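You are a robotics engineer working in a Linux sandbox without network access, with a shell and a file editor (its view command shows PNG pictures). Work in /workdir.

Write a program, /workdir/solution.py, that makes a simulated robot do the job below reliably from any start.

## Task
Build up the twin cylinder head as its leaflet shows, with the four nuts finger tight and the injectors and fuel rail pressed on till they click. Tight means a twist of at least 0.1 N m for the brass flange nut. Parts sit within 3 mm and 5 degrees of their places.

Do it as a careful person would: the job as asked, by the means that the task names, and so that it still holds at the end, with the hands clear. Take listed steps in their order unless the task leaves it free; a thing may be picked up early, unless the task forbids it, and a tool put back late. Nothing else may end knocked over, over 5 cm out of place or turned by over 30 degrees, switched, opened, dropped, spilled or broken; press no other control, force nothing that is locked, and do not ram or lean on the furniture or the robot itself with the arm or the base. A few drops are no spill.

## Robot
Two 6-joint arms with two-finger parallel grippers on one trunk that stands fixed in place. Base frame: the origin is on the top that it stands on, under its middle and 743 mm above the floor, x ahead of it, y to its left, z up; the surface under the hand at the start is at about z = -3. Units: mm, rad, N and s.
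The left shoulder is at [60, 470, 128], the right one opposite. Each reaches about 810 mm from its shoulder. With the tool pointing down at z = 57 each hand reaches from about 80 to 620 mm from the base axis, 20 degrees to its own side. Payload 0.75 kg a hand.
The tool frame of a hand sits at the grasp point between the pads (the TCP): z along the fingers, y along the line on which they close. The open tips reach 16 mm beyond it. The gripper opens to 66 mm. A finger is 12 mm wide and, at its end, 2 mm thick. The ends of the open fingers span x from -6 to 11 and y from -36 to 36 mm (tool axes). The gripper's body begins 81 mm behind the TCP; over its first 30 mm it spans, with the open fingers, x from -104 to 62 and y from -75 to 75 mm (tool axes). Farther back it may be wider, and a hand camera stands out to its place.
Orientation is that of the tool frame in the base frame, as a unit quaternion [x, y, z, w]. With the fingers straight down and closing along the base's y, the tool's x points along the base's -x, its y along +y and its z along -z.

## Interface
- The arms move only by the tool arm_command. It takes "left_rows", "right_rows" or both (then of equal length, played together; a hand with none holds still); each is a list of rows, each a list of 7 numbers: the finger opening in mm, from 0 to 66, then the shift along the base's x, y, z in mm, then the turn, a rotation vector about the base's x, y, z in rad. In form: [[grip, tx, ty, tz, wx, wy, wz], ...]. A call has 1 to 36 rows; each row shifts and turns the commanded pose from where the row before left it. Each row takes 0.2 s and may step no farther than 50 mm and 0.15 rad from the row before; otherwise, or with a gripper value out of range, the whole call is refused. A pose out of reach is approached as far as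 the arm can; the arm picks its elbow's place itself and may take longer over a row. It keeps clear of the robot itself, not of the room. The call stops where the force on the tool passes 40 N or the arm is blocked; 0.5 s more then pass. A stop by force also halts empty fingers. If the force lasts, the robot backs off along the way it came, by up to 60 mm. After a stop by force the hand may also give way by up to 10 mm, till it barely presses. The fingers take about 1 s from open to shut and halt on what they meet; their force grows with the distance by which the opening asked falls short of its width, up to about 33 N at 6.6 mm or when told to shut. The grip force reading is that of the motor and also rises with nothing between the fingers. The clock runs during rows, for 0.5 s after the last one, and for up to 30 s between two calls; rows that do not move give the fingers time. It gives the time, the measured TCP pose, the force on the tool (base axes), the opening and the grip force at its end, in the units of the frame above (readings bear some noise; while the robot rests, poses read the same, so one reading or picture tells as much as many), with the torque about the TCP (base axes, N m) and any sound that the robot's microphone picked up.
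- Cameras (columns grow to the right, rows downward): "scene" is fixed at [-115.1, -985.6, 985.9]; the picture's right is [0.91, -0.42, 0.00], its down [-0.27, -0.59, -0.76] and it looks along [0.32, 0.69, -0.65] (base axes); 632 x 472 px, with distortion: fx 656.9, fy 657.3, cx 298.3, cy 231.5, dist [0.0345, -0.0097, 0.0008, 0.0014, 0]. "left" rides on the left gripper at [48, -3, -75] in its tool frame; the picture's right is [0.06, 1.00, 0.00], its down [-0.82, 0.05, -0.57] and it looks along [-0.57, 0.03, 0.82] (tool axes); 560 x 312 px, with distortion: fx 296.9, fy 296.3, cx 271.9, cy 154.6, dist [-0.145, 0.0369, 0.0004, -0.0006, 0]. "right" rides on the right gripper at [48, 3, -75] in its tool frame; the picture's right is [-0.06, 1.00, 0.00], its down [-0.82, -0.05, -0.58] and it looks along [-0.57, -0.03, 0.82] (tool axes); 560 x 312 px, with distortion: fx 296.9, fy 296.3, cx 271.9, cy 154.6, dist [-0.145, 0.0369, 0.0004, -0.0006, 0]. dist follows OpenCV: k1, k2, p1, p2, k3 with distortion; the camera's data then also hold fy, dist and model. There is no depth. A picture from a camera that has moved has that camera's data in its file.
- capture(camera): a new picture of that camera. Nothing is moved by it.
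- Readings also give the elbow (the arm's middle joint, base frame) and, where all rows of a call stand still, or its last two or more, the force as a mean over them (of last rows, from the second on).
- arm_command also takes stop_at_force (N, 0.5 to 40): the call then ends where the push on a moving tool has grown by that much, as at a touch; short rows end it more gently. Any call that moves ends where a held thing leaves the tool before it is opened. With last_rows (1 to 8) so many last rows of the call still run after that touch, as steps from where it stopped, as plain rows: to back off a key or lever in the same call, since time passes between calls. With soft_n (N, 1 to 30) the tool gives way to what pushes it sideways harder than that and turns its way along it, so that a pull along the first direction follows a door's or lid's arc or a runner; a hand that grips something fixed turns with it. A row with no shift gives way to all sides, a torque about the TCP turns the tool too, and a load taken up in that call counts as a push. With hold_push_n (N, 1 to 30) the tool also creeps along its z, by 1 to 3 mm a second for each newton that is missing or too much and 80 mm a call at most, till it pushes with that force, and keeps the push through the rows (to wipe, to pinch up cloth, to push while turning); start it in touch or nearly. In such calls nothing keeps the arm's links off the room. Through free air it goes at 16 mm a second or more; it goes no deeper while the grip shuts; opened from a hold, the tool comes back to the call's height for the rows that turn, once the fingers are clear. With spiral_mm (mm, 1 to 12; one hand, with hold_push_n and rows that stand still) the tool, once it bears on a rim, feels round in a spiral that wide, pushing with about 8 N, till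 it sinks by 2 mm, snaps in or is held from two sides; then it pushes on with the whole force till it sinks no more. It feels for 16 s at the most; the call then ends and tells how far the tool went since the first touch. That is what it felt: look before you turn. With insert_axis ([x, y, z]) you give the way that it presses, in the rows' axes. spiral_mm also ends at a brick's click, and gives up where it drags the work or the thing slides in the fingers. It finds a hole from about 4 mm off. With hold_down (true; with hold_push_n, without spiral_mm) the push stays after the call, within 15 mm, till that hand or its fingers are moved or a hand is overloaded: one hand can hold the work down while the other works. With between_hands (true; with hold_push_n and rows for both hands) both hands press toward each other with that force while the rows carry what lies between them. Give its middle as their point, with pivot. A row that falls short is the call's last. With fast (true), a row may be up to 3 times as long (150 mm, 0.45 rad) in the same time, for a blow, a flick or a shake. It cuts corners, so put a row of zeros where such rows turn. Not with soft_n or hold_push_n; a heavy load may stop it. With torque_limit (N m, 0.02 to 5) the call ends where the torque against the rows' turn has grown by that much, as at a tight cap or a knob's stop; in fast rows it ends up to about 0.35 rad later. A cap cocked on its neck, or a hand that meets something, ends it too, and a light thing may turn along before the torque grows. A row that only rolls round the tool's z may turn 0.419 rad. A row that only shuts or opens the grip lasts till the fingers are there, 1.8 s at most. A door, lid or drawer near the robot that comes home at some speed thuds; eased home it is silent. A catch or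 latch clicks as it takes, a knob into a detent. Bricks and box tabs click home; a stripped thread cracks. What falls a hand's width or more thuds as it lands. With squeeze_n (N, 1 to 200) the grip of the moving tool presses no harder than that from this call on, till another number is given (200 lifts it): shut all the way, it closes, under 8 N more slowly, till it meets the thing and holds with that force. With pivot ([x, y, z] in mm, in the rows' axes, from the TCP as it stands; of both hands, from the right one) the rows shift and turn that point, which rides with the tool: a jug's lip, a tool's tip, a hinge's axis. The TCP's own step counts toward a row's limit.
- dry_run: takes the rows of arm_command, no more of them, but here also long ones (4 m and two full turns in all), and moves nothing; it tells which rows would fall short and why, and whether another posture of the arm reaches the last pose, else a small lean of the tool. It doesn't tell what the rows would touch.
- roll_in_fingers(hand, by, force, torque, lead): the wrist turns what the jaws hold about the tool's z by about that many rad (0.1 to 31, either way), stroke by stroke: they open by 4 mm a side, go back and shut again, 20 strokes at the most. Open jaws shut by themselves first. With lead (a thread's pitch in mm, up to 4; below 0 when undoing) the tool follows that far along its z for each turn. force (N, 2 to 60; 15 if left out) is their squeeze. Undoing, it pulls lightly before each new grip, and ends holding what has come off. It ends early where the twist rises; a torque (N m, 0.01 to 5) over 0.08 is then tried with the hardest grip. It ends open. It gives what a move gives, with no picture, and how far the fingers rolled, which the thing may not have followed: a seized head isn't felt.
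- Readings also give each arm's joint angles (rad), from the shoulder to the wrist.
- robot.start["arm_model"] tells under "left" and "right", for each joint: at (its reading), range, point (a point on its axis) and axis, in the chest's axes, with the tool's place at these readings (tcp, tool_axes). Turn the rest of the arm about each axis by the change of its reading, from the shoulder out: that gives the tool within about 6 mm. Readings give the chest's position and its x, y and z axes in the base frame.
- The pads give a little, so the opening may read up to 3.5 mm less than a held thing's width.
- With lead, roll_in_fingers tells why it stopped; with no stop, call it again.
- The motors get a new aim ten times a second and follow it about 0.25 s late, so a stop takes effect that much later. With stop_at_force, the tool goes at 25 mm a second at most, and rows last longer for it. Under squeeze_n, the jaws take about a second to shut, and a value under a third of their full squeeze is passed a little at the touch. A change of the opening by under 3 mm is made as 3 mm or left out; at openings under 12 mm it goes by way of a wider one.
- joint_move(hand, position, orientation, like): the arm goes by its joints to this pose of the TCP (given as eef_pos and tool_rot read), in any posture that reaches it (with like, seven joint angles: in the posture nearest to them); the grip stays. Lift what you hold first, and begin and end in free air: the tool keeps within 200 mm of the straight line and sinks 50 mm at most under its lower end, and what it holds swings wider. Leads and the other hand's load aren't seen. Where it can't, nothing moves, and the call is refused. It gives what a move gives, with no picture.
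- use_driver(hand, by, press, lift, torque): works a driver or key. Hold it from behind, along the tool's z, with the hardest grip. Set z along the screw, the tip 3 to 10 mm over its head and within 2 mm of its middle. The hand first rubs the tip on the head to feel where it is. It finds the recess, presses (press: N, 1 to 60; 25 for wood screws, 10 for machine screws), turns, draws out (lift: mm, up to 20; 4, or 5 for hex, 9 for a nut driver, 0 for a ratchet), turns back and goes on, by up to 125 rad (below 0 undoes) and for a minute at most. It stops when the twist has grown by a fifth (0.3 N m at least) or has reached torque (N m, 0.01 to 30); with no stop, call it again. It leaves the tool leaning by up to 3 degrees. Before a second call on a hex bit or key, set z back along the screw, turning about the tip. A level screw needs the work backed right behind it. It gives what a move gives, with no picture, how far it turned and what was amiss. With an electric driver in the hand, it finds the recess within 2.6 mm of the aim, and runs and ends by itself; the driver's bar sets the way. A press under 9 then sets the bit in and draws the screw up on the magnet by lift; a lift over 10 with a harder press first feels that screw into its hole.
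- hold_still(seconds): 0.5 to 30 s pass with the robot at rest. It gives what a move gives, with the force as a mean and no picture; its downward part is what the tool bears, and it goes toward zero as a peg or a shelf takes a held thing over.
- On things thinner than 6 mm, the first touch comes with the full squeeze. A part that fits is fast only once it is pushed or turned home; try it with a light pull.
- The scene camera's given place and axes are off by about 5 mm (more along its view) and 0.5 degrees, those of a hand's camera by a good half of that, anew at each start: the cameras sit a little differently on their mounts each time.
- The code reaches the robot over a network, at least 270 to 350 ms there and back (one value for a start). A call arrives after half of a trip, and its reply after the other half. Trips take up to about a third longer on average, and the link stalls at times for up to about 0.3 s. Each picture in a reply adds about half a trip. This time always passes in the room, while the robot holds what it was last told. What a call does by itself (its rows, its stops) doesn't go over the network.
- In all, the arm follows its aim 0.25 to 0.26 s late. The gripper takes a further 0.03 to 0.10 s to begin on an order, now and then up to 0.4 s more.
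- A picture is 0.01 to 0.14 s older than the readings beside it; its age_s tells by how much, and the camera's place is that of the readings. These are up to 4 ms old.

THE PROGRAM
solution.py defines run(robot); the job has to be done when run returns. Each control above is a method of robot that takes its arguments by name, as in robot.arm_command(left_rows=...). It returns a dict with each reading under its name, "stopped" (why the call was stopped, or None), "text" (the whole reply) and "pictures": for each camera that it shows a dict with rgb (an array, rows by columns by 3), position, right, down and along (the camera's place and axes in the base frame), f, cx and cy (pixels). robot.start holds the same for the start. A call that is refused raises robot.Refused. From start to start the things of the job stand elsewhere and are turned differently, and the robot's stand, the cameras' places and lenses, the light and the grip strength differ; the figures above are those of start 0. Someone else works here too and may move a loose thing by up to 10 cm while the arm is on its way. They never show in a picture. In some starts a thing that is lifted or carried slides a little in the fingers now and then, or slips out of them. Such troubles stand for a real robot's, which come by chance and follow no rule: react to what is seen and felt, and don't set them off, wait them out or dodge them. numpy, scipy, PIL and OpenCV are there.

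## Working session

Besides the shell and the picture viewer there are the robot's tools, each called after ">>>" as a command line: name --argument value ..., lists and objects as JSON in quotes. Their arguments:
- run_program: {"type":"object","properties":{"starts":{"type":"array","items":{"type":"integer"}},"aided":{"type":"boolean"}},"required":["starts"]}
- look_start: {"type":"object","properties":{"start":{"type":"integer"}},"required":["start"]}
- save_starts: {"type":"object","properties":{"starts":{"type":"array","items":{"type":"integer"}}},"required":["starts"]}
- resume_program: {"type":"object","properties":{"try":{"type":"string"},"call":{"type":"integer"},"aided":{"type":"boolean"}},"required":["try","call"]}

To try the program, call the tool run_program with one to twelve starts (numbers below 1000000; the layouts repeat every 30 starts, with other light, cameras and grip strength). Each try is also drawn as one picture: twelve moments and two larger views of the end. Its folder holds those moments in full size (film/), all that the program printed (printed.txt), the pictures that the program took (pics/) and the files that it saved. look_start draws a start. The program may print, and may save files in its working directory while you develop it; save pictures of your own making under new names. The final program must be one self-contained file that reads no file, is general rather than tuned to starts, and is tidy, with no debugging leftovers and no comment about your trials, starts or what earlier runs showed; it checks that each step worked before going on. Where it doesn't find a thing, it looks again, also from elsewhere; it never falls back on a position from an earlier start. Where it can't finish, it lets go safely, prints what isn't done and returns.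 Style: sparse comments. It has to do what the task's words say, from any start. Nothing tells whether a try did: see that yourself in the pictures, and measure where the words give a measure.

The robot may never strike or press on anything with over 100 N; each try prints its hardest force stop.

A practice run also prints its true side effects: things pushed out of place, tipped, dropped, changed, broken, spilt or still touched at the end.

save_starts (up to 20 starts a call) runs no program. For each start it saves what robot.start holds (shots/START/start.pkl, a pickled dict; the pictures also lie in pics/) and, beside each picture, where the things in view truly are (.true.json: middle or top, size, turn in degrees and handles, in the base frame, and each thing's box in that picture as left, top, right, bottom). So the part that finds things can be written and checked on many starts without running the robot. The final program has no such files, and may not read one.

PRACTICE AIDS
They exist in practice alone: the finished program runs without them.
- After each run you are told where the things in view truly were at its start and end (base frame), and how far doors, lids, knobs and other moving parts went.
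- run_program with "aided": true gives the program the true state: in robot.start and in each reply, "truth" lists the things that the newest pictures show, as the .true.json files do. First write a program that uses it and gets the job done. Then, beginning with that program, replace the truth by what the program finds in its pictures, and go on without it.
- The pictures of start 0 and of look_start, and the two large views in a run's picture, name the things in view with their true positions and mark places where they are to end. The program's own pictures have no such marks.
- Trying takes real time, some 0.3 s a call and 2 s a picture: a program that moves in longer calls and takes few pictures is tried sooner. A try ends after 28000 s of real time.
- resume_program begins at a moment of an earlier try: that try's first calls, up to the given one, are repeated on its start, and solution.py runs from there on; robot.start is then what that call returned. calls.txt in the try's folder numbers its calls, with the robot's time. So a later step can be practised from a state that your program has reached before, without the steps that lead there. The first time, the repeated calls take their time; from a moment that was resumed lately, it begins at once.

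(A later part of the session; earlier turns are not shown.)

```bash
cd /workdir && cat src/h_job.py
```

```text
# ---------------------------------------------------------------- the job

# Heading, reach and lean of the looks over the bench; roll, lean and sway of the looks at the head.
LOOKOUTS = [(1.2, 560, .55), (0.8, 570, .6), (0.35, 570, .6), (-0.1, 560, .55), (-0.3, 400, .55), (0.25, 400, .55),
            (0.8, 400, .55), (1.33, 400, .55), (1.45, 290, .4), (0.65, 290, .4), (-0.15, 290, .4)]
HEAD_VIEWS = [(2.5, .6, 0), (1.4, .3, -.3), (1.4, .7, .3), (0, .5, 0), (0, -.1, .3), (0, .1, -.3), (-1.4, .2, .2),
              (-1.4, .7, -.2)]
NUDGES = np.vstack([np.zeros((2, 3)), ring(1.3, 4)])
NEAR = 22.0
STROKE, PITCH, FINGER_TIGHT = 5 * np.pi / 3, 1.25, 0.2
CLICK_FORCES = (10, 17, 24, 30)


class Job:
    def __init__(self, robot):
        self.robot = robot
        self.arms = [Arm(robot, hand) for hand in SIDE]
        self.arm = self.arms[1]  # the one at work; the other is parked
        self.head = Head()
        self.kinds, self.parts, self.phantoms = [], [], []
        self.survey = self.room = None
        self.held = None  # pose of the part in hand, in the tool's frame

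    # -------- getting about

    def park(self):
        self.travel(self.arm.posture(self.arm.around(0.2, 280, 330), 0, 0.2), OPEN)

    def use(self, arm):
        if arm is not self.arm:
            self.park()
            self.arm = arm

    def travel(self, goal, grip=None, part=None):
        """Swing to a pose by the shortest way that keeps clear of things."""
        arm, kin = self.arm, self.arm.kin
        q = kin.solve(goal)
        path = arm.swing([q])
        if self.room:
            load = finger_points(max(arm.gap, grip or 0))[::5]
            if part:
                load = np.vstack([load, apply(self.held, part.kind.shape.corners[::7])])
            ways = [arm.swing([kin.raised(arm.q, height, reach), kin.raised(q, height, reach), q], 0.7 if part else 1)
                    for height, reach in itertools.product((0, 130, 180, 230, 300), (600, 420))]
            poses = [np.array([kin.read_pose(q + kin.error[kin.joint_rows]) for q in way]) for way in ways]
            path = ways[np.argmin([len(way) + self.room.way_cost(way[1:-2], load) for way in poses])]
        arm.follow(path, grip)

    # -------- finding things

    def view_head(self):
        arm, pictures = self.arm, []
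        for roll, lean, sway in HEAD_VIEWS:
            for extra in np.arange(0, 0.8, 0.1):
                posture = arm.posture(self.head.at(-10)[:3, 3], roll, lean + extra, sway)
                views = [arm.view(posture, distance, 0.42) for distance in range(170, 400, 10)]
                view = next((view for view in views if view[2, 3] > 190), None)
                if view is not None and arm.kin.strain(view) < np.inf and abs(arm.kin.solve(view)[5] - roll) < 1.5:
                    self.travel(view)
                    pictures.append(arm.look())
                    if self.head.observe(pictures[-1], search=True):
                        self.head.adjust()
                    break
        return pictures

    def explore(self):
        """Look over the bench with both hands, calibrate the arms on the head and find the parts."""
        head, seen = self.head, []
        for arm, lookouts in zip(self.arms, (LOOKOUTS, LOOKOUTS[::-1])):
            self.use(arm)
            pictures = [Picture(self.robot.start["pictures"][arm.hand], arm.kin)]
            for heading, reach, lean in lookouts:
                self.travel(arm.posture(arm.around(heading, reach, 330), 2.85, lean))
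                pictures.append(arm.look())
            spots = grid(np.arange(100, 520, 15), np.arange(-500, 320, 15), [0])
            arm.kin.mat = np.median(np.vstack([sample(p.smooth, p.project(spots))[p.sees(spots)] for p in pictures]), 0)
            head.tips[arm.kin] = pictures[0], finger_tips(pictures)
            for heading, reach, roll in itertools.product((0.9, 1.2), (520, 430), (2.0, 0.0)):
                if any([head.observe(picture, search=True) for picture in pictures]):
                    break
                self.travel(arm.posture(arm.around(heading, reach, 290), roll, 0.45))
                pictures.append(arm.look())
            if head.state is None:
                raise Setback("the cylinder head wasn't found")
            head.adjust(4)
            self.travel(arm.posture(arm.around(1.0, 400, 330), 2.85, 0.3))
            pictures += self.view_head()
            self.travel(arm.posture(arm.around(1.0, 400, 330), -1, 0.3))
            seen += pictures
            head.recheck(seen)
        self.survey = Survey(head, seen)
        self.kinds = [kind(head.size) for kind in (Tappet, Camshaft, Cap, Nut, Injector, Rail)]
        for kind in self.kinds:
            self.adopt(kind, self.survey.find(kind, kind.rests[:kind.usual_rests]), kind.enough)
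        self.map_room()

    def map_room(self):
        self.room = Room(self.survey, self.parts, [arm.kin.shoulder for arm in self.arms])

    def missing(self, kind):
        return len(kind.seats) - sum(part.kind is kind for part in self.parts)

    def adopt(self, kind, found, enough):
        """Take the best finds that aren't known parts for the missing ones."""
        def belief(find):
            middle = apply(find[1], kind.shape.middle)
            taken = self.room.taken(apply(find[1], kind.shape.faces[:, :3])) if self.room else 0
            return find[0] * (1 - 0.6 * taken) * 0.75 ** sum(norm(middle - phantom) < 12 for phantom in self.phantoms)

        for find in sorted(found, key=belief, reverse=True):
            new = Part(kind, find[1])
            if self.missing(kind) and belief(find) > enough and all(norm(new.middle - p.middle) > 15 for p in self.parts):
                self.parts.append(new)

    def seek(self, kind, near):
        """Look for missing parts from where the spot is best seen, then from everywhere else."""
        spots = np.r_[near[:2], self.head.bench] + np.vstack([ring(radius, 8) for radius in (20, 60, 100)])
        lookouts, wanted = [p for p in self.survey.pictures if p.tool[2, 3] > 250], np.ones(len(spots))
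        pictures = []
        self.room.update(self.parts)
        for count, enough in (3, kind.enough), (5, kind.enough), (len(lookouts) - 8, 0.5 * kind.enough):
            batch = []
            for _ in range(count):
                batch.append(max(lookouts, key=lambda p: wanted @ p.sees(spots)))
                lookouts.remove(batch[-1])
                wanted *= 1 - 0.6 * batch[-1].sees(spots)
            for arm in sorted(self.arms, key=lambda arm: arm is not self.arm):
                for lookout in (p for p in self.survey.pictures if p in batch and p.kin is arm.kin):
                    self.use(arm)
                    self.travel(lookout.tool, OPEN)
                    pictures.append(arm.look())
            self.adopt(kind, Survey(self.head, pictures).find(kind, kind.rests[:kind.plain_rests]), enough)
            if not self.missing(kind):
                return

    def spot(self, part, reach):
        """Measure a lying part from where the hand is."""
        kind, middle = part.kind, shift(*part.middle)
        round_ = kind.symmetry > 6 and abs(part.pose[2, 2]) > 0.9
        yaws = [0] if round_ else np.array(both(0, 3, 6) if reach > 8 else both(0, 1.5)) / kind.shape.radius
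        poses = [middle @ turn(2, yaw) @ inv(middle) @ part.pose for yaw in yaws]
        score, pose = locate(kind, self.arm.look(), poses, reach)
        if score < kind.enough * (0.75 if reach > 8 else 0.4):
            self.phantoms.append(part.middle)
            self.parts.remove(part)
            raise Setback("it wasn't where it had been seen")
        part.pose = pose

    # -------- picking up and putting down

    def feel(self, part, slides=True):
        """Measure how the part sits in the fingers."""
        picture, kind = self.arm.look(), part.kind
        tool, tip = picture.tool, shift(TIP_X, 0, TIP_Z - 5)
        pose = refine(kind.shape, [picture], tool @ self.held, (1, 0.5, 0.6, 0.03, 0.02, 0.02), tool[:3, :3])
        score = likeness(kind.shape, picture, pose)
        if slides:
            tilts = np.array(both(0, 2, 4, 7)) / max(kind.shape.radius, 20)
            other = locate(kind, picture, [tool @ tip @ turn(1, tilt) @ inv(tip) @ self.held for tilt in tilts], 10,
                           (3, 0.5, 3, 0.03, 0.08, 0.02), tool[:3, :3], (0, 2))
            if other[0] > 1.15 * score:
                score, pose = other
        self.held, part.pose = inv(tool) @ pose, pose
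        if self.arm.gap < 6:
            raise Setback("it slipped out of the fingers")

    def pick(self, part, move):
        """Take the part up; False if it lies so much otherwise than thought that the move needs planning again."""
        arm, width = self.arm, move.grip.width
        planned = move.source @ move.grip.pose
        hand = inv(part.pose) @ planned
        self.travel(planned @ shift(z=-HOVER), width + 30)
        self.spot(part, 16)
        change = between(planned, part.pose @ hand)
        if norm(change[:3]) > 5 or norm(change[3:]) > 0.15:
            return False
        arm.glide(part.pose @ hand @ shift(z=-NEAR), grip=width + 2 * PLAY)
        self.spot(part, 4)
        tool = part.pose @ hand
        arm.settle(tool @ shift(z=-NEAR), 1.5, 3)
        for short in 1.5, 0, -1:
            arm.glide(tool @ shift(z=-short), 8, free=False)
            if norm(between(arm.pose, tool)[:3]) < 5:
                break
        else:
            raise Setback("the fingers didn't get round it")
        arm.settle(tool, 0.8)
        arm.set_grip(0)
        if not -4 < arm.gap - width < 2.5:
            arm.set_grip(width + 2 * PLAY)
            raise Setback("the fingers didn't close on it squarely")
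        # The fingers bring it into line between them; along them it stays as it lay.
        self.held = inv(move.grip.pose)
        self.held[:3, 3] += (inv(arm.pose) @ tool)[:3, 3] * [1, 0, 1]
        self.feel(part, slides=False)
        arm.glide(shift(z=30) @ arm.pose, 8)
        return True

    def bring(self, part, move, target, rise):
        """Carry the part to over a target and see that it still sits well in the fingers."""
        self.travel(shift(z=rise + 25) @ target @ inv(self.held), part=part)
        self.feel(part)
        slide = between(np.eye(4), self.held @ move.grip.pose)
        if norm(slide[:3]) > 12 or norm(slide[3:]) > 0.4:
            raise Setback("it slid too far in the fingers")

    def lower(self, part, target, rise):
        """Bring the part down to a target that it starts to enter at rise; where it catches, try beside."""
        arm = self.arm
        for nudge in NUDGES:
            goal = shift(*nudge) @ target @ inv(self.held)
            arm.glide(shift(z=rise + 5) @ goal, 10)
            arm.settle(shift(z=rise + 4) @ goal, 0.5, 2)
            height, stalls = rise + 4, 0
            while stalls < 2:
                base = goal if height > rise - 2 else shift(z=-height) @ arm.pose
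                arm.glide(shift(z=max(min(height, rise) - 7, -1 - 2 * stalls)) @ base, 3, free=False)
                self.feel(part)
                last, height = height, part.middle[2] - apply(target, part.kind.shape.middle)[2]
                if height < 3:
                    return
                stalls += height > min(last, rise) - 1.5
            arm.glide(shift(z=rise + 6) @ goal, 6, free=False)
            self.feel(part)
        raise Setback("it wouldn't go into its place")

    def let_go(self):
        arm = self.arm
        self.held = None
        arm.set_grip(arm.gap + 2 * RELEASE_PLAY + 1.5)
        arm.glide(arm.pose @ shift(z=-NEAR), 8)
        arm.glide(arm.pose @ shift(z=NEAR - HOVER), grip=arm.grip + 16)

    def put_down(self, part, target):
        self.arm.glide(shift(z=4) @ target @ inv(self.held), 10)
        self.arm.glide(target @ inv(self.held), 2, free=False)
        part.pose = target
        self.let_go()

    # -------- making things fast

    def press_till_click(self):
        arm, before = self.arm, self.arm.clicks
        for force in CLICK_FORCES:
            arm.press(-force * EZ)
            if arm.clicks > before:
                break
        arm.relax()
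        return arm.clicks > before

    def touch(self, place):
        """Set the shut fingertips on a place, in line with its x."""
        tools = np.array([place @ turn(2, yaw) @ DOWN @ shift(-TIP_X, 0, -TIP_Z) for yaw in (0, np.pi)])
        costs = np.array([arm.kin.strain(tools) + (arm is not self.arm) for arm in self.arms])
        a, t = np.unravel_index(costs.argmin(), costs.shape)
        self.use(self.arms[a])
        self.travel(shift(z=30) @ tools[t], 0)
        self.arm.glide(shift(z=7) @ tools[t])
        self.arm.settle(shift(z=6) @ tools[t], 1, 2)
        self.arm.glide(shift(z=-3) @ tools[t], 3, free=False)

    def back_off(self):
        self.arm.glide(self.arm.pose @ shift(z=-NEAR), 8, free=False)
        self.arm.glide(self.arm.pose @ shift(z=NEAR - HOVER), grip=45)

    def over_stud(self, seat, arm):
        """Poses of a nut on the tip of its stud with the wrist wound back, upright or leaned a little for reach."""
        point = seat[:3, 3] + self.head.size * Nut.entry * EZ
        return [arm.posture(point, -arm.kin.side * STROKE / 2, lean) @ DOWN for lean in (0, 0.025, 0.05, 0.075)]

    def start_nut(self, part, top):
        """Set the nut on its stud and turn it till a light pull shows that the thread has taken."""
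        arm = self.arm
        for nudge in NUDGES:
            goal = top @ DOWN
            goal[:3, 3] += nudge - goal[:3, :3] @ self.held[:3, 3]
            arm.glide(shift(z=5) @ goal, 10)
            arm.settle(shift(z=4) @ goal, 0.5, 2)
            arm.glide(shift(z=-2) @ goal, 2, free=False)
            if not arm.twist(STROKE, 1.0, torque_limit=FINGER_TIGHT):
                low = arm.pose[2, 3]
                for _ in range(2):
                    arm.press(5 * EZ)
                if arm.pose[2, 3] < low + 2:
                    arm.relax()
                    return
                arm.glide(shift(z=8) @ arm.pose)
            arm.twist(arm.kin.side * (arm.kin.solve(goal)[5] - arm.aim[5]))
            self.feel(part)
        raise Setback("the thread didn't take")

    def sight_nut(self, part, seat):
        """See how far down its stud the nut is, and how it is turned."""
        kind = part.kind
        poses = [seat @ shift(z=z) @ turn(2, yaw) for z in np.arange(0, kind.entry + 1, 2) for yaw in np.arange(6) * np.pi / 18]
        score, part.pose = locate(kind, self.arm.look(), poses, 1.5, (0.6, 0.6, 1.5, 0.01, 0.01, 0.1))
        if score < kind.enough:
            self.parts.remove(part)
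            raise Setback("the nut came off its stud")

    def run_down(self, part, seat, top, grip):
        """Turn a started nut, stroke by stroke, till it is finger tight twice over."""
        arm, self.held, tight = self.arm, None, 0
        for _ in range(16):
            arm.set_grip(grip.width + 2 * PLAY)
            if tight:
                arm.glide(shift(z=14) @ arm.pose)
            arm.twist(-STROKE / 2 - arm.kin.side * arm.q[5])
            self.sight_nut(part, seat)
            yaw = (between(top, part.pose)[5] + 0.8) % (np.pi / 3) - 0.8
            # Spinning needs the nut on the wrist's axis; tightening needs it in the middle of the pads.
            tool = top @ turn(2, yaw)
            tool[:3, 3] = part.pose[:3, 3]
            tool = tool @ grip.pose @ shift(-TIP_X * tight)
            if tight:
                arm.glide(shift(z=11) @ tool)
                arm.glide(shift(z=1) @ tool, 6, free=False)
            arm.settle(tool, 0.8, 1.0)
            arm.set_grip(0)
            try:
                angle = 1.5 if tight else STROKE / 2 - arm.kin.side * arm.q[5]
                feed = PITCH * self.head.size * angle / (2 * np.pi)
                tight = tight + 1 if arm.twist(angle, feed, 0.1 if tight else 0.41, torque_limit=FINGER_TIGHT) else 0
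            except Setback:
                tight = 1
            if tight == 2:
                return
        raise Setback("the nut didn't come tight")

    def misfit(self, part, seat):
        """Look at a part that was let go on its seat: its shift and turn from there."""
        kind = part.kind
        twin = min(kind.twins, key=lambda twin: norm(between(seat @ twin, part.pose)[3:]))
        poses = [shift(z=z) @ seat @ twin for z in np.arange(0, kind.entry + 3, 2.0)]
        score, pose = locate(kind, self.arm.look(), poses, 1, (0.6, 0.6, 2, 0.03, 0.03, 0.05))
        part.pose = pose
        return between(seat @ twin, pose)

    def fit(self, part, move, seat):
        """Bring the part in hand home to its seat."""
        kind, arm = part.kind, self.arm
        clicks = sum(arm.clicks for arm in self.arms)
        if isinstance(kind, Nut):
            tops = self.over_stud(seat, arm)
            top = tops[np.argmin(arm.kin.strain(shift(z=6) @ np.array(tops) @ move.grip.pose) + np.arange(len(tops)))]
            self.bring(part, move, top, 0)
            self.start_nut(part, top)
            self.run_down(part, seat, top, kind.grips[0])
            seat = shift(*seat[:3, 3]) @ turn(2, np.arctan2(arm.pose[1, 0], arm.pose[0, 0]))
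        else:
            self.bring(part, move, move.target, kind.entry - kind.release)
            self.lower(part, move.target, kind.entry - kind.release)
        if isinstance(kind, Injector) and sum(arm.clicks for arm in self.arms) == clicks:
            self.press_till_click()
        self.let_go()
        miss = self.misfit(part, seat)
        if isinstance(kind, Rail):
            self.room.update(self.parts)
            for x in both(PORT_Y):
                self.touch(shift(z=miss[2]) @ seat @ shift(x * kind.size, 0, 8 * kind.size) @ turn(2, QUARTER))
                self.press_till_click()
                self.back_off()
            miss = self.misfit(part, seat)
        if norm(miss[:3]) > 4.5:
            raise Setback("it doesn't sit right")

    # -------- step by step

    def choose(self, kind, seat):
        """The loose part that is best brought to a seat, and its next move."""
        goals, perches = [shift(z=kind.release) @ seat], []
        if isinstance(kind, Nut):
            goals = [top for arm in self.arms for top in self.over_stud(seat, arm)]
        if isinstance(kind, Injector):
            perches = [goals[0] @ turn(2, yaw) for yaw in np.arange(1, 24) * np.pi / 12]
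        options = []
        for part in self.parts:
            if part.kind is kind and part.seat is None:
                self.room.update([other for other in self.parts if other is not part])
                move = self.room.plan(self.arms, part, goals, perches)
                at_seat = norm(part.middle - apply(seat, kind.shape.middle)) < 30
                options.append((move.cost + (move.arm is not self.arm) - 1000 * at_seat, len(options), part, move))
        if not options or min(options)[0] == np.inf:
            raise Setback("it is out of reach" if options else "it wasn't found")
        return min(options)[2:]

    def carry(self, part, move, seat):
        """Make one move with a part; True once it sits on its seat."""
        self.room.update(self.parts)
        self.use(move.arm)
        if not self.pick(part, move):
            return False
        self.room.update([other for other in self.parts if other is not part])
        if move.seats:
            self.fit(part, move, seat)
        elif norm(move.target[:2, 3] - seat[:2, 3]) < 1:
            self.bring(part, move, move.target, part.kind.entry - part.kind.release)
            self.lower(part, move.target, part.kind.entry - part.kind.release)
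            part.pose = move.target
            self.let_go()
        else:
            self.bring(part, move, move.target, 0)
            self.put_down(part, move.target)
        return move.seats

    def recover(self, part, move):
        """Put back what is still in hand, and get clear."""
        arm = self.arm
        arm.relax()
        if self.held is not None and arm.gap > 6:
            arm.glide(shift(z=25) @ arm.pose, 8, free=False)
            self.travel(shift(z=30) @ move.source @ move.grip.pose, part=part)
            self.put_down(part, move.source)
        else:
            self.let_go()

    def install(self, kind, number):
        """Fill one seat, starting over after a setback."""
        seat = self.head.pose @ kind.seats[number]
        near, trouble, setbacks = seat[:3, 3], "it kept moving", 0
        for _ in range(24):
            part = move = None
            try:
                if self.missing(kind):
                    self.seek(kind, near)
                part, move = self.choose(kind, seat)
                if self.carry(part, move, seat):
                    part.seat = number
                    return
            except Setback as setback:
                near, trouble, setbacks = self.arm.pose[:3, 3], setback, setbacks + 1
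                if part:
                    part.doubts[move.index] += 3
                    with contextlib.suppress(Setback):
                        self.recover(part, move)
                if setbacks == 4:
                    break
        raise Setback(f"{kind.name}: {trouble}")

    def build(self):
        self.explore()
        for kind in self.kinds:
            # The seats farthest from where the parts lie come first, so that no hand reaches over a fitted one.
            side = sum(part.middle[1] for part in self.parts if part.kind is kind)
            for number in np.argsort([side * seat[1, 3] for seat in kind.seats]):
                if not any(part.kind is kind and part.seat == number for part in self.parts):
                    self.install(kind, number)

    def undone(self):
        counts = [(kind, sum(p.kind is kind and p.seat is not None for p in self.parts)) for kind in self.kinds]
        return [f"{len(kind.seats) - done} x {kind.name}" for kind, done in counts if done < len(kind.seats)]


def run(robot):
    job = Job(robot)
    try:
        job.build()
        print("The cylinder head is built up.")
    except (Setback, robot.Refused) as trouble:
        print(f"Stopped ({trouble}). Not fitted: {', '.join(job.undone()) or 'all parts'}.")
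    with contextlib.suppress(Setback, robot.Refused):
        job.park()
```

```bash
cd /workdir && cat src/a_geom.py src/c_arm.py
```

```text
"""Builds up the twin cylinder head: tappets, camshaft, caps, nuts, injectors and fuel rail."""
import collections
import contextlib
import functools
import itertools

import cv2
import numpy as np
from scipy.spatial import ConvexHull
from scipy.spatial.transform import Rotation

# ---------------------------------------------------------------- geometry

EX, EY, EZ = np.eye(3)


def turn(axis, angle):
    """Pose turned about coordinate axis 0, 1 or 2."""
    T = np.eye(4)
    i, j = (axis + 1) % 3, (axis + 2) % 3
    T[i, i] = T[j, j] = np.cos(angle)
    T[j, i] = np.sin(angle)
    T[i, j] = -T[j, i]
    return T


def shift(x=0.0, y=0.0, z=0.0):
    T = np.eye(4)
    T[:3, 3] = x, y, z
    return T


def spin(rotvec):
    T = np.eye(4)
    T[:3, :3] = cv2.Rodrigues(np.asarray(rotvec, float))[0]
    return T


def inv(T):
    out = np.eye(4)
    out[:3, :3] = T[:3, :3].T
    out[:3, 3] = -T[:3, 3] @ T[:3, :3]
    return out


def apply(T, points):
    return np.asarray(points, float) @ T[:3, :3].T + T[:3, 3]


def norm(v):
    return np.linalg.norm(v, axis=-1)


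def unit(v):
    return v / (np.linalg.norm(v, axis=-1, keepdims=True) + 1e-12)


def between(A, B):
    """Shift and rotation vector, in base axes, that lead from pose A to pose B."""
    return np.r_[B[:3, 3] - A[:3, 3], Rotation.from_matrix(B[:3, :3] @ A[:3, :3].T).as_rotvec()]


def moved(T, step):
    out = spin(step[3:]) @ T
    out[:3, 3] = T[:3, 3] + step[:3]
    return out


def ring(radius, count, z=0.0):
    a = np.arange(count) * 2 * np.pi / count
    return np.c_[radius * np.cos(a), radius * np.sin(a), np.full(count, z)]


def grid(*axes):
    return np.stack(np.meshgrid(*axes, indexing="ij"), -1).reshape(-1, len(axes)).astype(float)


DOWN = turn(1, np.pi)

# ---------------------------------------------------------------- kinematics

SIDE = {"left": -1.0, "right": 1.0}
UPPER_ARM, ELBOW_OFFSET, FOREARM, HAND = 300.0, 59.55, 300.0, 199.8
JOINT_LOW = np.array([-2.0, -1.3, 0.45, -2.9, 0.25, -3.0])
JOINT_HIGH = np.array([2.0, 1.19, 2.75, 2.9, 2.16, 3.0])
JOINT_MID = np.array([0.8, 0.4, 1.1, 0.0, 1.6, 0.0])
TIP_X, TIP_Z, OPEN = 3.0, 16.0, 66.0


class Kinematics:
    """One arm: the model that its readings follow, and the true one as far as it is calibrated."""

    def __init__(self, hand, chest, mount):
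        self.side = SIDE[hand]
        self.shoulder = np.array([60.0, -470.0 * self.side, chest[2]])
        self.mount = mount
        self.mat = np.float32([95, 105, 90])  # the mat's colour to this arm's camera
        x, y, z = self.shoulder
        # kind (shift, turn, joint), axis, nominal value or joint number, spread of its error
        self.chain = [
            ("s", 0, x, 1.0), ("s", 1, y, 1.0), ("s", 2, z, 1.0), ("t", 0, 0, .004), ("t", 1, 0, .004),
            ("j", 2, 0, .04), ("t", 0, 0, .004),
            ("j", 1, 1, .015), ("s", 0, ELBOW_OFFSET, 0.5), ("s", 1, 0, 0.5), ("s", 2, UPPER_ARM, 0.7),
            ("t", 0, 0, .003), ("t", 2, 0, .003),
            ("j", 1, 2, .015), ("t", 0, 0, .003), ("s", 2, FOREARM, 0.7),
            ("j", 2, 3, .04), ("t", 0, 0, .004),
            ("j", 1, 4, .04), ("t", 0, 0, .005), ("s", 0, 0, 0.3), ("s", 1, 0, 0.3), ("s", 2, HAND, 1.0),
            ("j", 2, 5, .04)]
        self.tool_at = len(self.chain)
        self.chain += [("s", a, 0, 2.0) for a in range(3)] + [("t", a, 0, .004) for a in range(3)]
        # After the chain's errors come each joint's gain error and its sag under gravity.
        self.spread = np.r_[[c[3] for c in self.chain], [.004] * 6, [1e-5, .006, .005, .001, .0015, 1e-5]]
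        self.error = np.zeros(len(self.spread))
        self.joint_rows = [i for i, c in enumerate(self.chain) if c[0] == "j"]

    def frames(self, q):
        """Elbow, wrist and tool as the readings have them."""
        s = self.side
        elbow = shift(*self.shoulder) @ turn(2, s * q[0]) @ turn(1, q[1]) @ shift(ELBOW_OFFSET, 0, UPPER_ARM)
        wrist = elbow @ turn(1, q[2]) @ shift(z=FOREARM)
        return elbow, wrist, wrist @ turn(2, s * q[3]) @ turn(1, q[4]) @ turn(2, s * q[5]) @ shift(z=HAND)

    def read_pose(self, q):
        return self.frames(q)[2]

    def read_joints(self, T):
        """Joint readings for one pose as read, or for many."""
        x, y, z = np.moveaxis(T[..., :3, 3] - HAND * T[..., :3, 2] - self.shoulder, -1, 0)
        upper, crank = np.hypot(ELBOW_OFFSET, UPPER_ARM), np.arctan2(ELBOW_OFFSET, UPPER_ARM)
        c = np.clip((x * x + y * y + z * z - upper ** 2 - FOREARM ** 2) / (2 * upper * FOREARM), -0.84, 0.97)
        bend, heading = np.arccos(c), np.arctan2(y, x)
        lift = np.arctan2(np.hypot(x, y), z) - np.arctan2(FOREARM * np.sin(bend), upper + FOREARM * c)
        M = Rotation.from_euler("zy", -np.stack([heading, lift + bend], -1)).as_matrix() @ T[..., :3, :3]
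        s = self.side
        return np.stack([s * heading, lift - crank, bend + crank, s * np.arctan2(M[..., 1, 2], M[..., 0, 2]),
                         np.arccos(np.clip(M[..., 2, 2], -1, 1)), s * np.arctan2(M[..., 2, 1], -M[..., 2, 0])], -1)

    def strain(self, T):
        """How awkward each of these true poses is; infinite where it is out of reach."""
        q = self.read_joints(T) - self.error[self.joint_rows]
        room = (np.minimum(q - JOINT_LOW, JOINT_HIGH - q) / [0.3, 0.1, 0.3, 1.2, 0.3, 0.3]).min(-1)
        stretch = np.maximum(0.9 - q[..., 2], 0)  # a nearly straight arm holds its height badly
        return np.where(room > 0.1, 3 * np.maximum(1 - room, 0) ** 2 + 30 * stretch ** 2, np.inf)

    def loads(self, q):
        """Each joint's load under gravity, near 1 with the arm stretched out."""
        elbow, wrist, tool = self.frames(np.r_[0, q[1:]])
        e, w = elbow[0, 3] - self.shoulder[0], wrist[0, 3] - self.shoulder[0]
        g = w + 100 * tool[0, 2]
        pull = np.array([-tool[1, 2], tool[0, 2], 0])
        return np.array([0, (g + .6 * w + .9 * e) / 900, (g + .6 * w - 1.6 * e) / 480, self.side * wrist[:3, 2] @ pull,
                         (wrist @ turn(2, self.side * q[3]))[:3, 1] @ pull, 0])

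    def true_poses(self, q, twists=False):
        """True tool and camera; on request also how the camera moves with each error."""
        n, load = len(self.chain), self.loads(q)
        true_q = q + self.error[n:n + 6] * (q - JOINT_MID) + self.error[n + 6:] * load
        T, ways, origins = np.eye(4), np.zeros((n, 3)), np.zeros((n, 3))
        for i, (kind, axis, value, _) in enumerate(self.chain):
            if i == self.tool_at:
                tool, T = T, T @ shift(*self.mount[:3, 3])
            sign = self.side if kind == "j" and axis == 2 else 1.0
            amount = sign * ((true_q[value] if kind == "j" else value) + self.error[i])
            ways[i], origins[i] = sign * T[:3, axis], T[:3, 3]
            T = shift(*(amount * ways[i])) @ T if kind == "s" else T @ turn(axis, amount)
        camera = T @ shift(*-self.mount[:3, 3]) @ self.mount
        if not twists:
            return tool, camera
        slides = np.array([[c[0] == "s"] for c in self.chain])
        tw = np.where(slides, np.c_[ways, 0 * ways], np.c_[np.cross(origins, ways), ways])
        joints = tw[self.joint_rows]
        return tool, camera, np.vstack([tw, joints * (q - JOINT_MID)[:, None], joints * load[:, None]])

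    def true_pose(self, q):
        return self.true_poses(q)[0]

    def solve(self, T, rounds=4):
        """Joint readings at which the tool truly has pose T, or comes near it."""
        aim = T
        for _ in range(rounds):
            q = self.read_joints(aim)
            aim = T @ inv(self.true_pose(q)) @ self.read_pose(q)
        return np.clip(self.read_joints(aim), JOINT_LOW, JOINT_HIGH)

    def raised(self, q, height, reach):
        """The same posture with the tool at least so high and the wrist no farther out than reach."""
        _, wrist, tool = self.frames(q)
        rise = max(height - tool[2, 3], 0)
        x, y, z = wrist[:3, 3] - self.shoulder
        inward = max(1 - min(reach, np.sqrt(max(594 ** 2 - (z + rise) ** 2, 0))) / np.hypot(x, y), 0)
        change = self.read_joints(shift(-inward * x, -inward * y, rise) @ tool) - q
        return np.clip(q + (change + np.pi) % (2 * np.pi) - np.pi, JOINT_LOW, JOINT_HIGH)

    def jacobian(self, q):
        here = self.read_pose(q)
        return np.array([between(here, self.read_pose(q + 1e-5 * e)) for e in np.eye(6)]).T / 1e-5


# ---------------------------------------------------------------- moving an arm

JOINT_STIFFNESS = np.array([43, 265, 227, 10, 37, 10]) * 1e3  # N mm per rad
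JOINT_SAG = np.array([0, 25, 4, 10, 4, 0]) * 1e-3
ENCODER_STEP = 1.53e-3


class Setback(Exception):
    """A step didn't work."""


class Arm:
    def __init__(self, robot, hand):
        self.robot, self.hand = robot, hand
        start = robot.start
        tool = shift(*start[hand + "_eef_pos"])
        tool[:3, :3] = Rotation.from_quat(start[hand + "_tool_rot"]).as_matrix()
        self.kin = Kinematics(hand, start["chest position"], inv(tool) @ camera_pose(start["pictures"][hand]))
        self.clicks = 0
        self.note(start)
        self.aim = self.q.copy()  # where the joints would rest without friction
        self.grip = OPEN

    def note(self, reply):
        self.q = np.delete(reply[self.hand + "_joint angles"], 2)
        self.gap = reply[self.hand + "_finger_gap"]
        self.clicks += str(reply.get("heard")).count("snap")
        return reply

    @property
    def pose(self):
        return self.kin.true_pose(self.q)

    def friction(self, q):
        """How far each joint trails its aim."""
        return np.array([1.4, 7.5 + 10.5 * self.kin.loads(q)[1], 7, 1.3, 3, 1.3]) * 1e-3

    def command(self, aim):
        return self.kin.read_pose(aim - JOINT_SAG * self.kin.loads(aim))

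    def send(self, aims, grip=None, **options):
        """Play these aims of the motors, one a row."""
        self.grip = self.grip if grip is None else float(np.clip(grip, 0, OPEN))
        rows, last = [], self.command(self.aim)
        for aim in aims:
            pose = self.command(aim)
            step = between(last, pose)
            pieces = int(max(norm(step[:3]) / 49, norm(step[3:]) / 0.148)) + 1
            rows += [[self.grip, *(step / pieces).tolist()]] * pieces
            last = pose
        return self.play(rows, aims[-1], **options)

    def play(self, rows, aim, **options):
        """Run rows that end at this aim; tells why they were stopped, if so."""
        for i in range(0, len(rows), 36):
            stopped = self.note(self.robot.arm_command(**{self.hand + "_rows": rows[i:i + 36]}, **options))["stopped"]
            if stopped:
                self.aim = self.q + 0.35 * JOINT_SAG * self.kin.loads(self.q)
                if "left the tool" in stopped:
                    raise Setback("it slipped out of the fingers")
                return stopped
        self.aim = aim.copy()

    def follow(self, path, grip=None, free=True, **options):
        """Go through these joint readings, leading each joint by its friction."""
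        aims, at, way = [], self.q.copy(), np.zeros(6)
        turned = self.q.copy()
        for q in path:
            moves = np.abs(q - at) > 0.6 * ENCODER_STEP
            turned = np.where(moves & (np.sign(q - at) != way), at, turned)
            way = np.where(moves, np.sign(q - at), way)
            if not aims and len(path) > 1:
                aims.append(np.where(way, at + way * self.friction(at), self.aim))
            at = np.where(moves | (np.sign(q - at) == way), q, at)
            aims.append(np.where(way, at + way * self.friction(q), self.aim))
        stopped = self.send(aims, grip, **options)
        if free and stopped:
            raise Setback("the arm was blocked")
        if free:
            slid = way * (self.q - turned) > 1.5 * ENCODER_STEP
            slid |= way * (self.aim - self.q) > self.friction(self.q)
            surprise = slid * (self.q + way * self.friction(self.q) - self.aim)
            self.aim += surprise * (0.55 if norm(self.kin.jacobian(self.q)[:3] @ surprise) < 2.5 else 0.9)

    def glide(self, goal, stride=15.0, grip=None, free=True):
        """Go to a true pose along a straight line."""
        start = self.pose
        step = between(start, goal)
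        count = int(max(norm(step[:3]), 200 * norm(step[3:])) / stride) + 1
        path = [self.kin.solve(moved(start, step * (i + 1) / count)) for i in range(count)]
        if np.abs(np.diff([self.q] + path, axis=0)).max() > 1:
            raise Setback("the wrist is at its limit")
        self.follow(path + path[-1:], grip, free)

    def swing(self, stops, pace=1.0):
        """Joint readings along even turns of all joints from stop to stop."""
        path = []
        for start, goal in zip([self.q] + stops, stops):
            poses = [self.kin.read_pose(q) for q in np.linspace(start, goal, 5)]
            steps = np.array([between(a, b) for a, b in zip(poses, poses[1:])])
            rows = 4 * max(norm(steps[:, :3]).max() / 44, norm(steps[:, 3:]).max() / 0.14) / pace
            if rows > 0.05:
                count = int(rows) + 1
                path += [start + share / count * (goal - start) for share in np.r_[np.arange(count) + 0.5, count]]
        return path + stops[-1:]

    def settle(self, goal, within=0.6, level=1.0):
        """Creep up to a true pose in free air."""
        q = self.kin.solve(goal)
        for attempt in range(5):
            miss = between(self.pose, goal) / (1 + 0.12 * attempt)
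            if norm(miss[:2]) < within and abs(miss[2]) < level and norm(miss[3:]) < 0.015:
                break
            self.follow([q])

    def press(self, force):
        """Bear on what the tool touches with this force."""
        strain = self.kin.jacobian(self.q)[:3].T @ force / JOINT_STIFFNESS
        goal = self.q + strain + np.clip(strain / 0.002, -1, 1) * self.friction(self.q)
        self.send(list(np.linspace(self.aim, goal, 4)[1:]) + [goal] * 2)

    def relax(self):
        self.send([self.q])

    def twist(self, angle, feed=0.0, stride=0.41, **options):
        """Roll about the tool's axis while sinking by feed; tells why it was stopped, if so."""
        count = int(abs(angle) / stride) + 1
        sink = np.linalg.solve(self.kin.jacobian(self.q), [0, 0, -feed, 0, 0, 0])
        row = [self.grip, 0.0, 0.0, -feed / count, *(self.command(self.aim)[:3, 2] * angle / count).tolist()]
        return self.play([row] * count, self.aim + sink + np.eye(6)[5] * self.kin.side * angle, **options)

    def set_grip(self, grip):
        self.send([self.aim], grip)

    def look(self):
        return Picture(self.robot.capture(camera=self.hand)["pictures"][self.hand], self.kin, self.gap)

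    def posture(self, point, roll=0.0, lean=0.0, sway=0.0):
        """Tool pointing down at a point, leaned away from the shoulder and sideways, and rolled."""
        way = point[:2] - self.kin.shoulder[:2]
        return (shift(*point) @ turn(2, np.arctan2(way[1], way[0])) @ turn(1, -lean) @ turn(0, sway) @ DOWN
                @ turn(2, self.kin.side * roll))

    def around(self, heading, reach, z):
        """A point by its place round the shoulder; headings count toward the other arm."""
        return np.r_[self.kin.shoulder[:2] + reach * np.array([np.cos(heading), self.kin.side * np.sin(heading)]), z]

    def view(self, posture, distance, slant=0.36):
        """Draw a posture back till its point lies in the clear part of the hand's picture."""
        return posture @ shift(*-(self.kin.mount[:3, 3] + distance * np.array([-np.sin(slant), 0, np.cos(slant)])))
```

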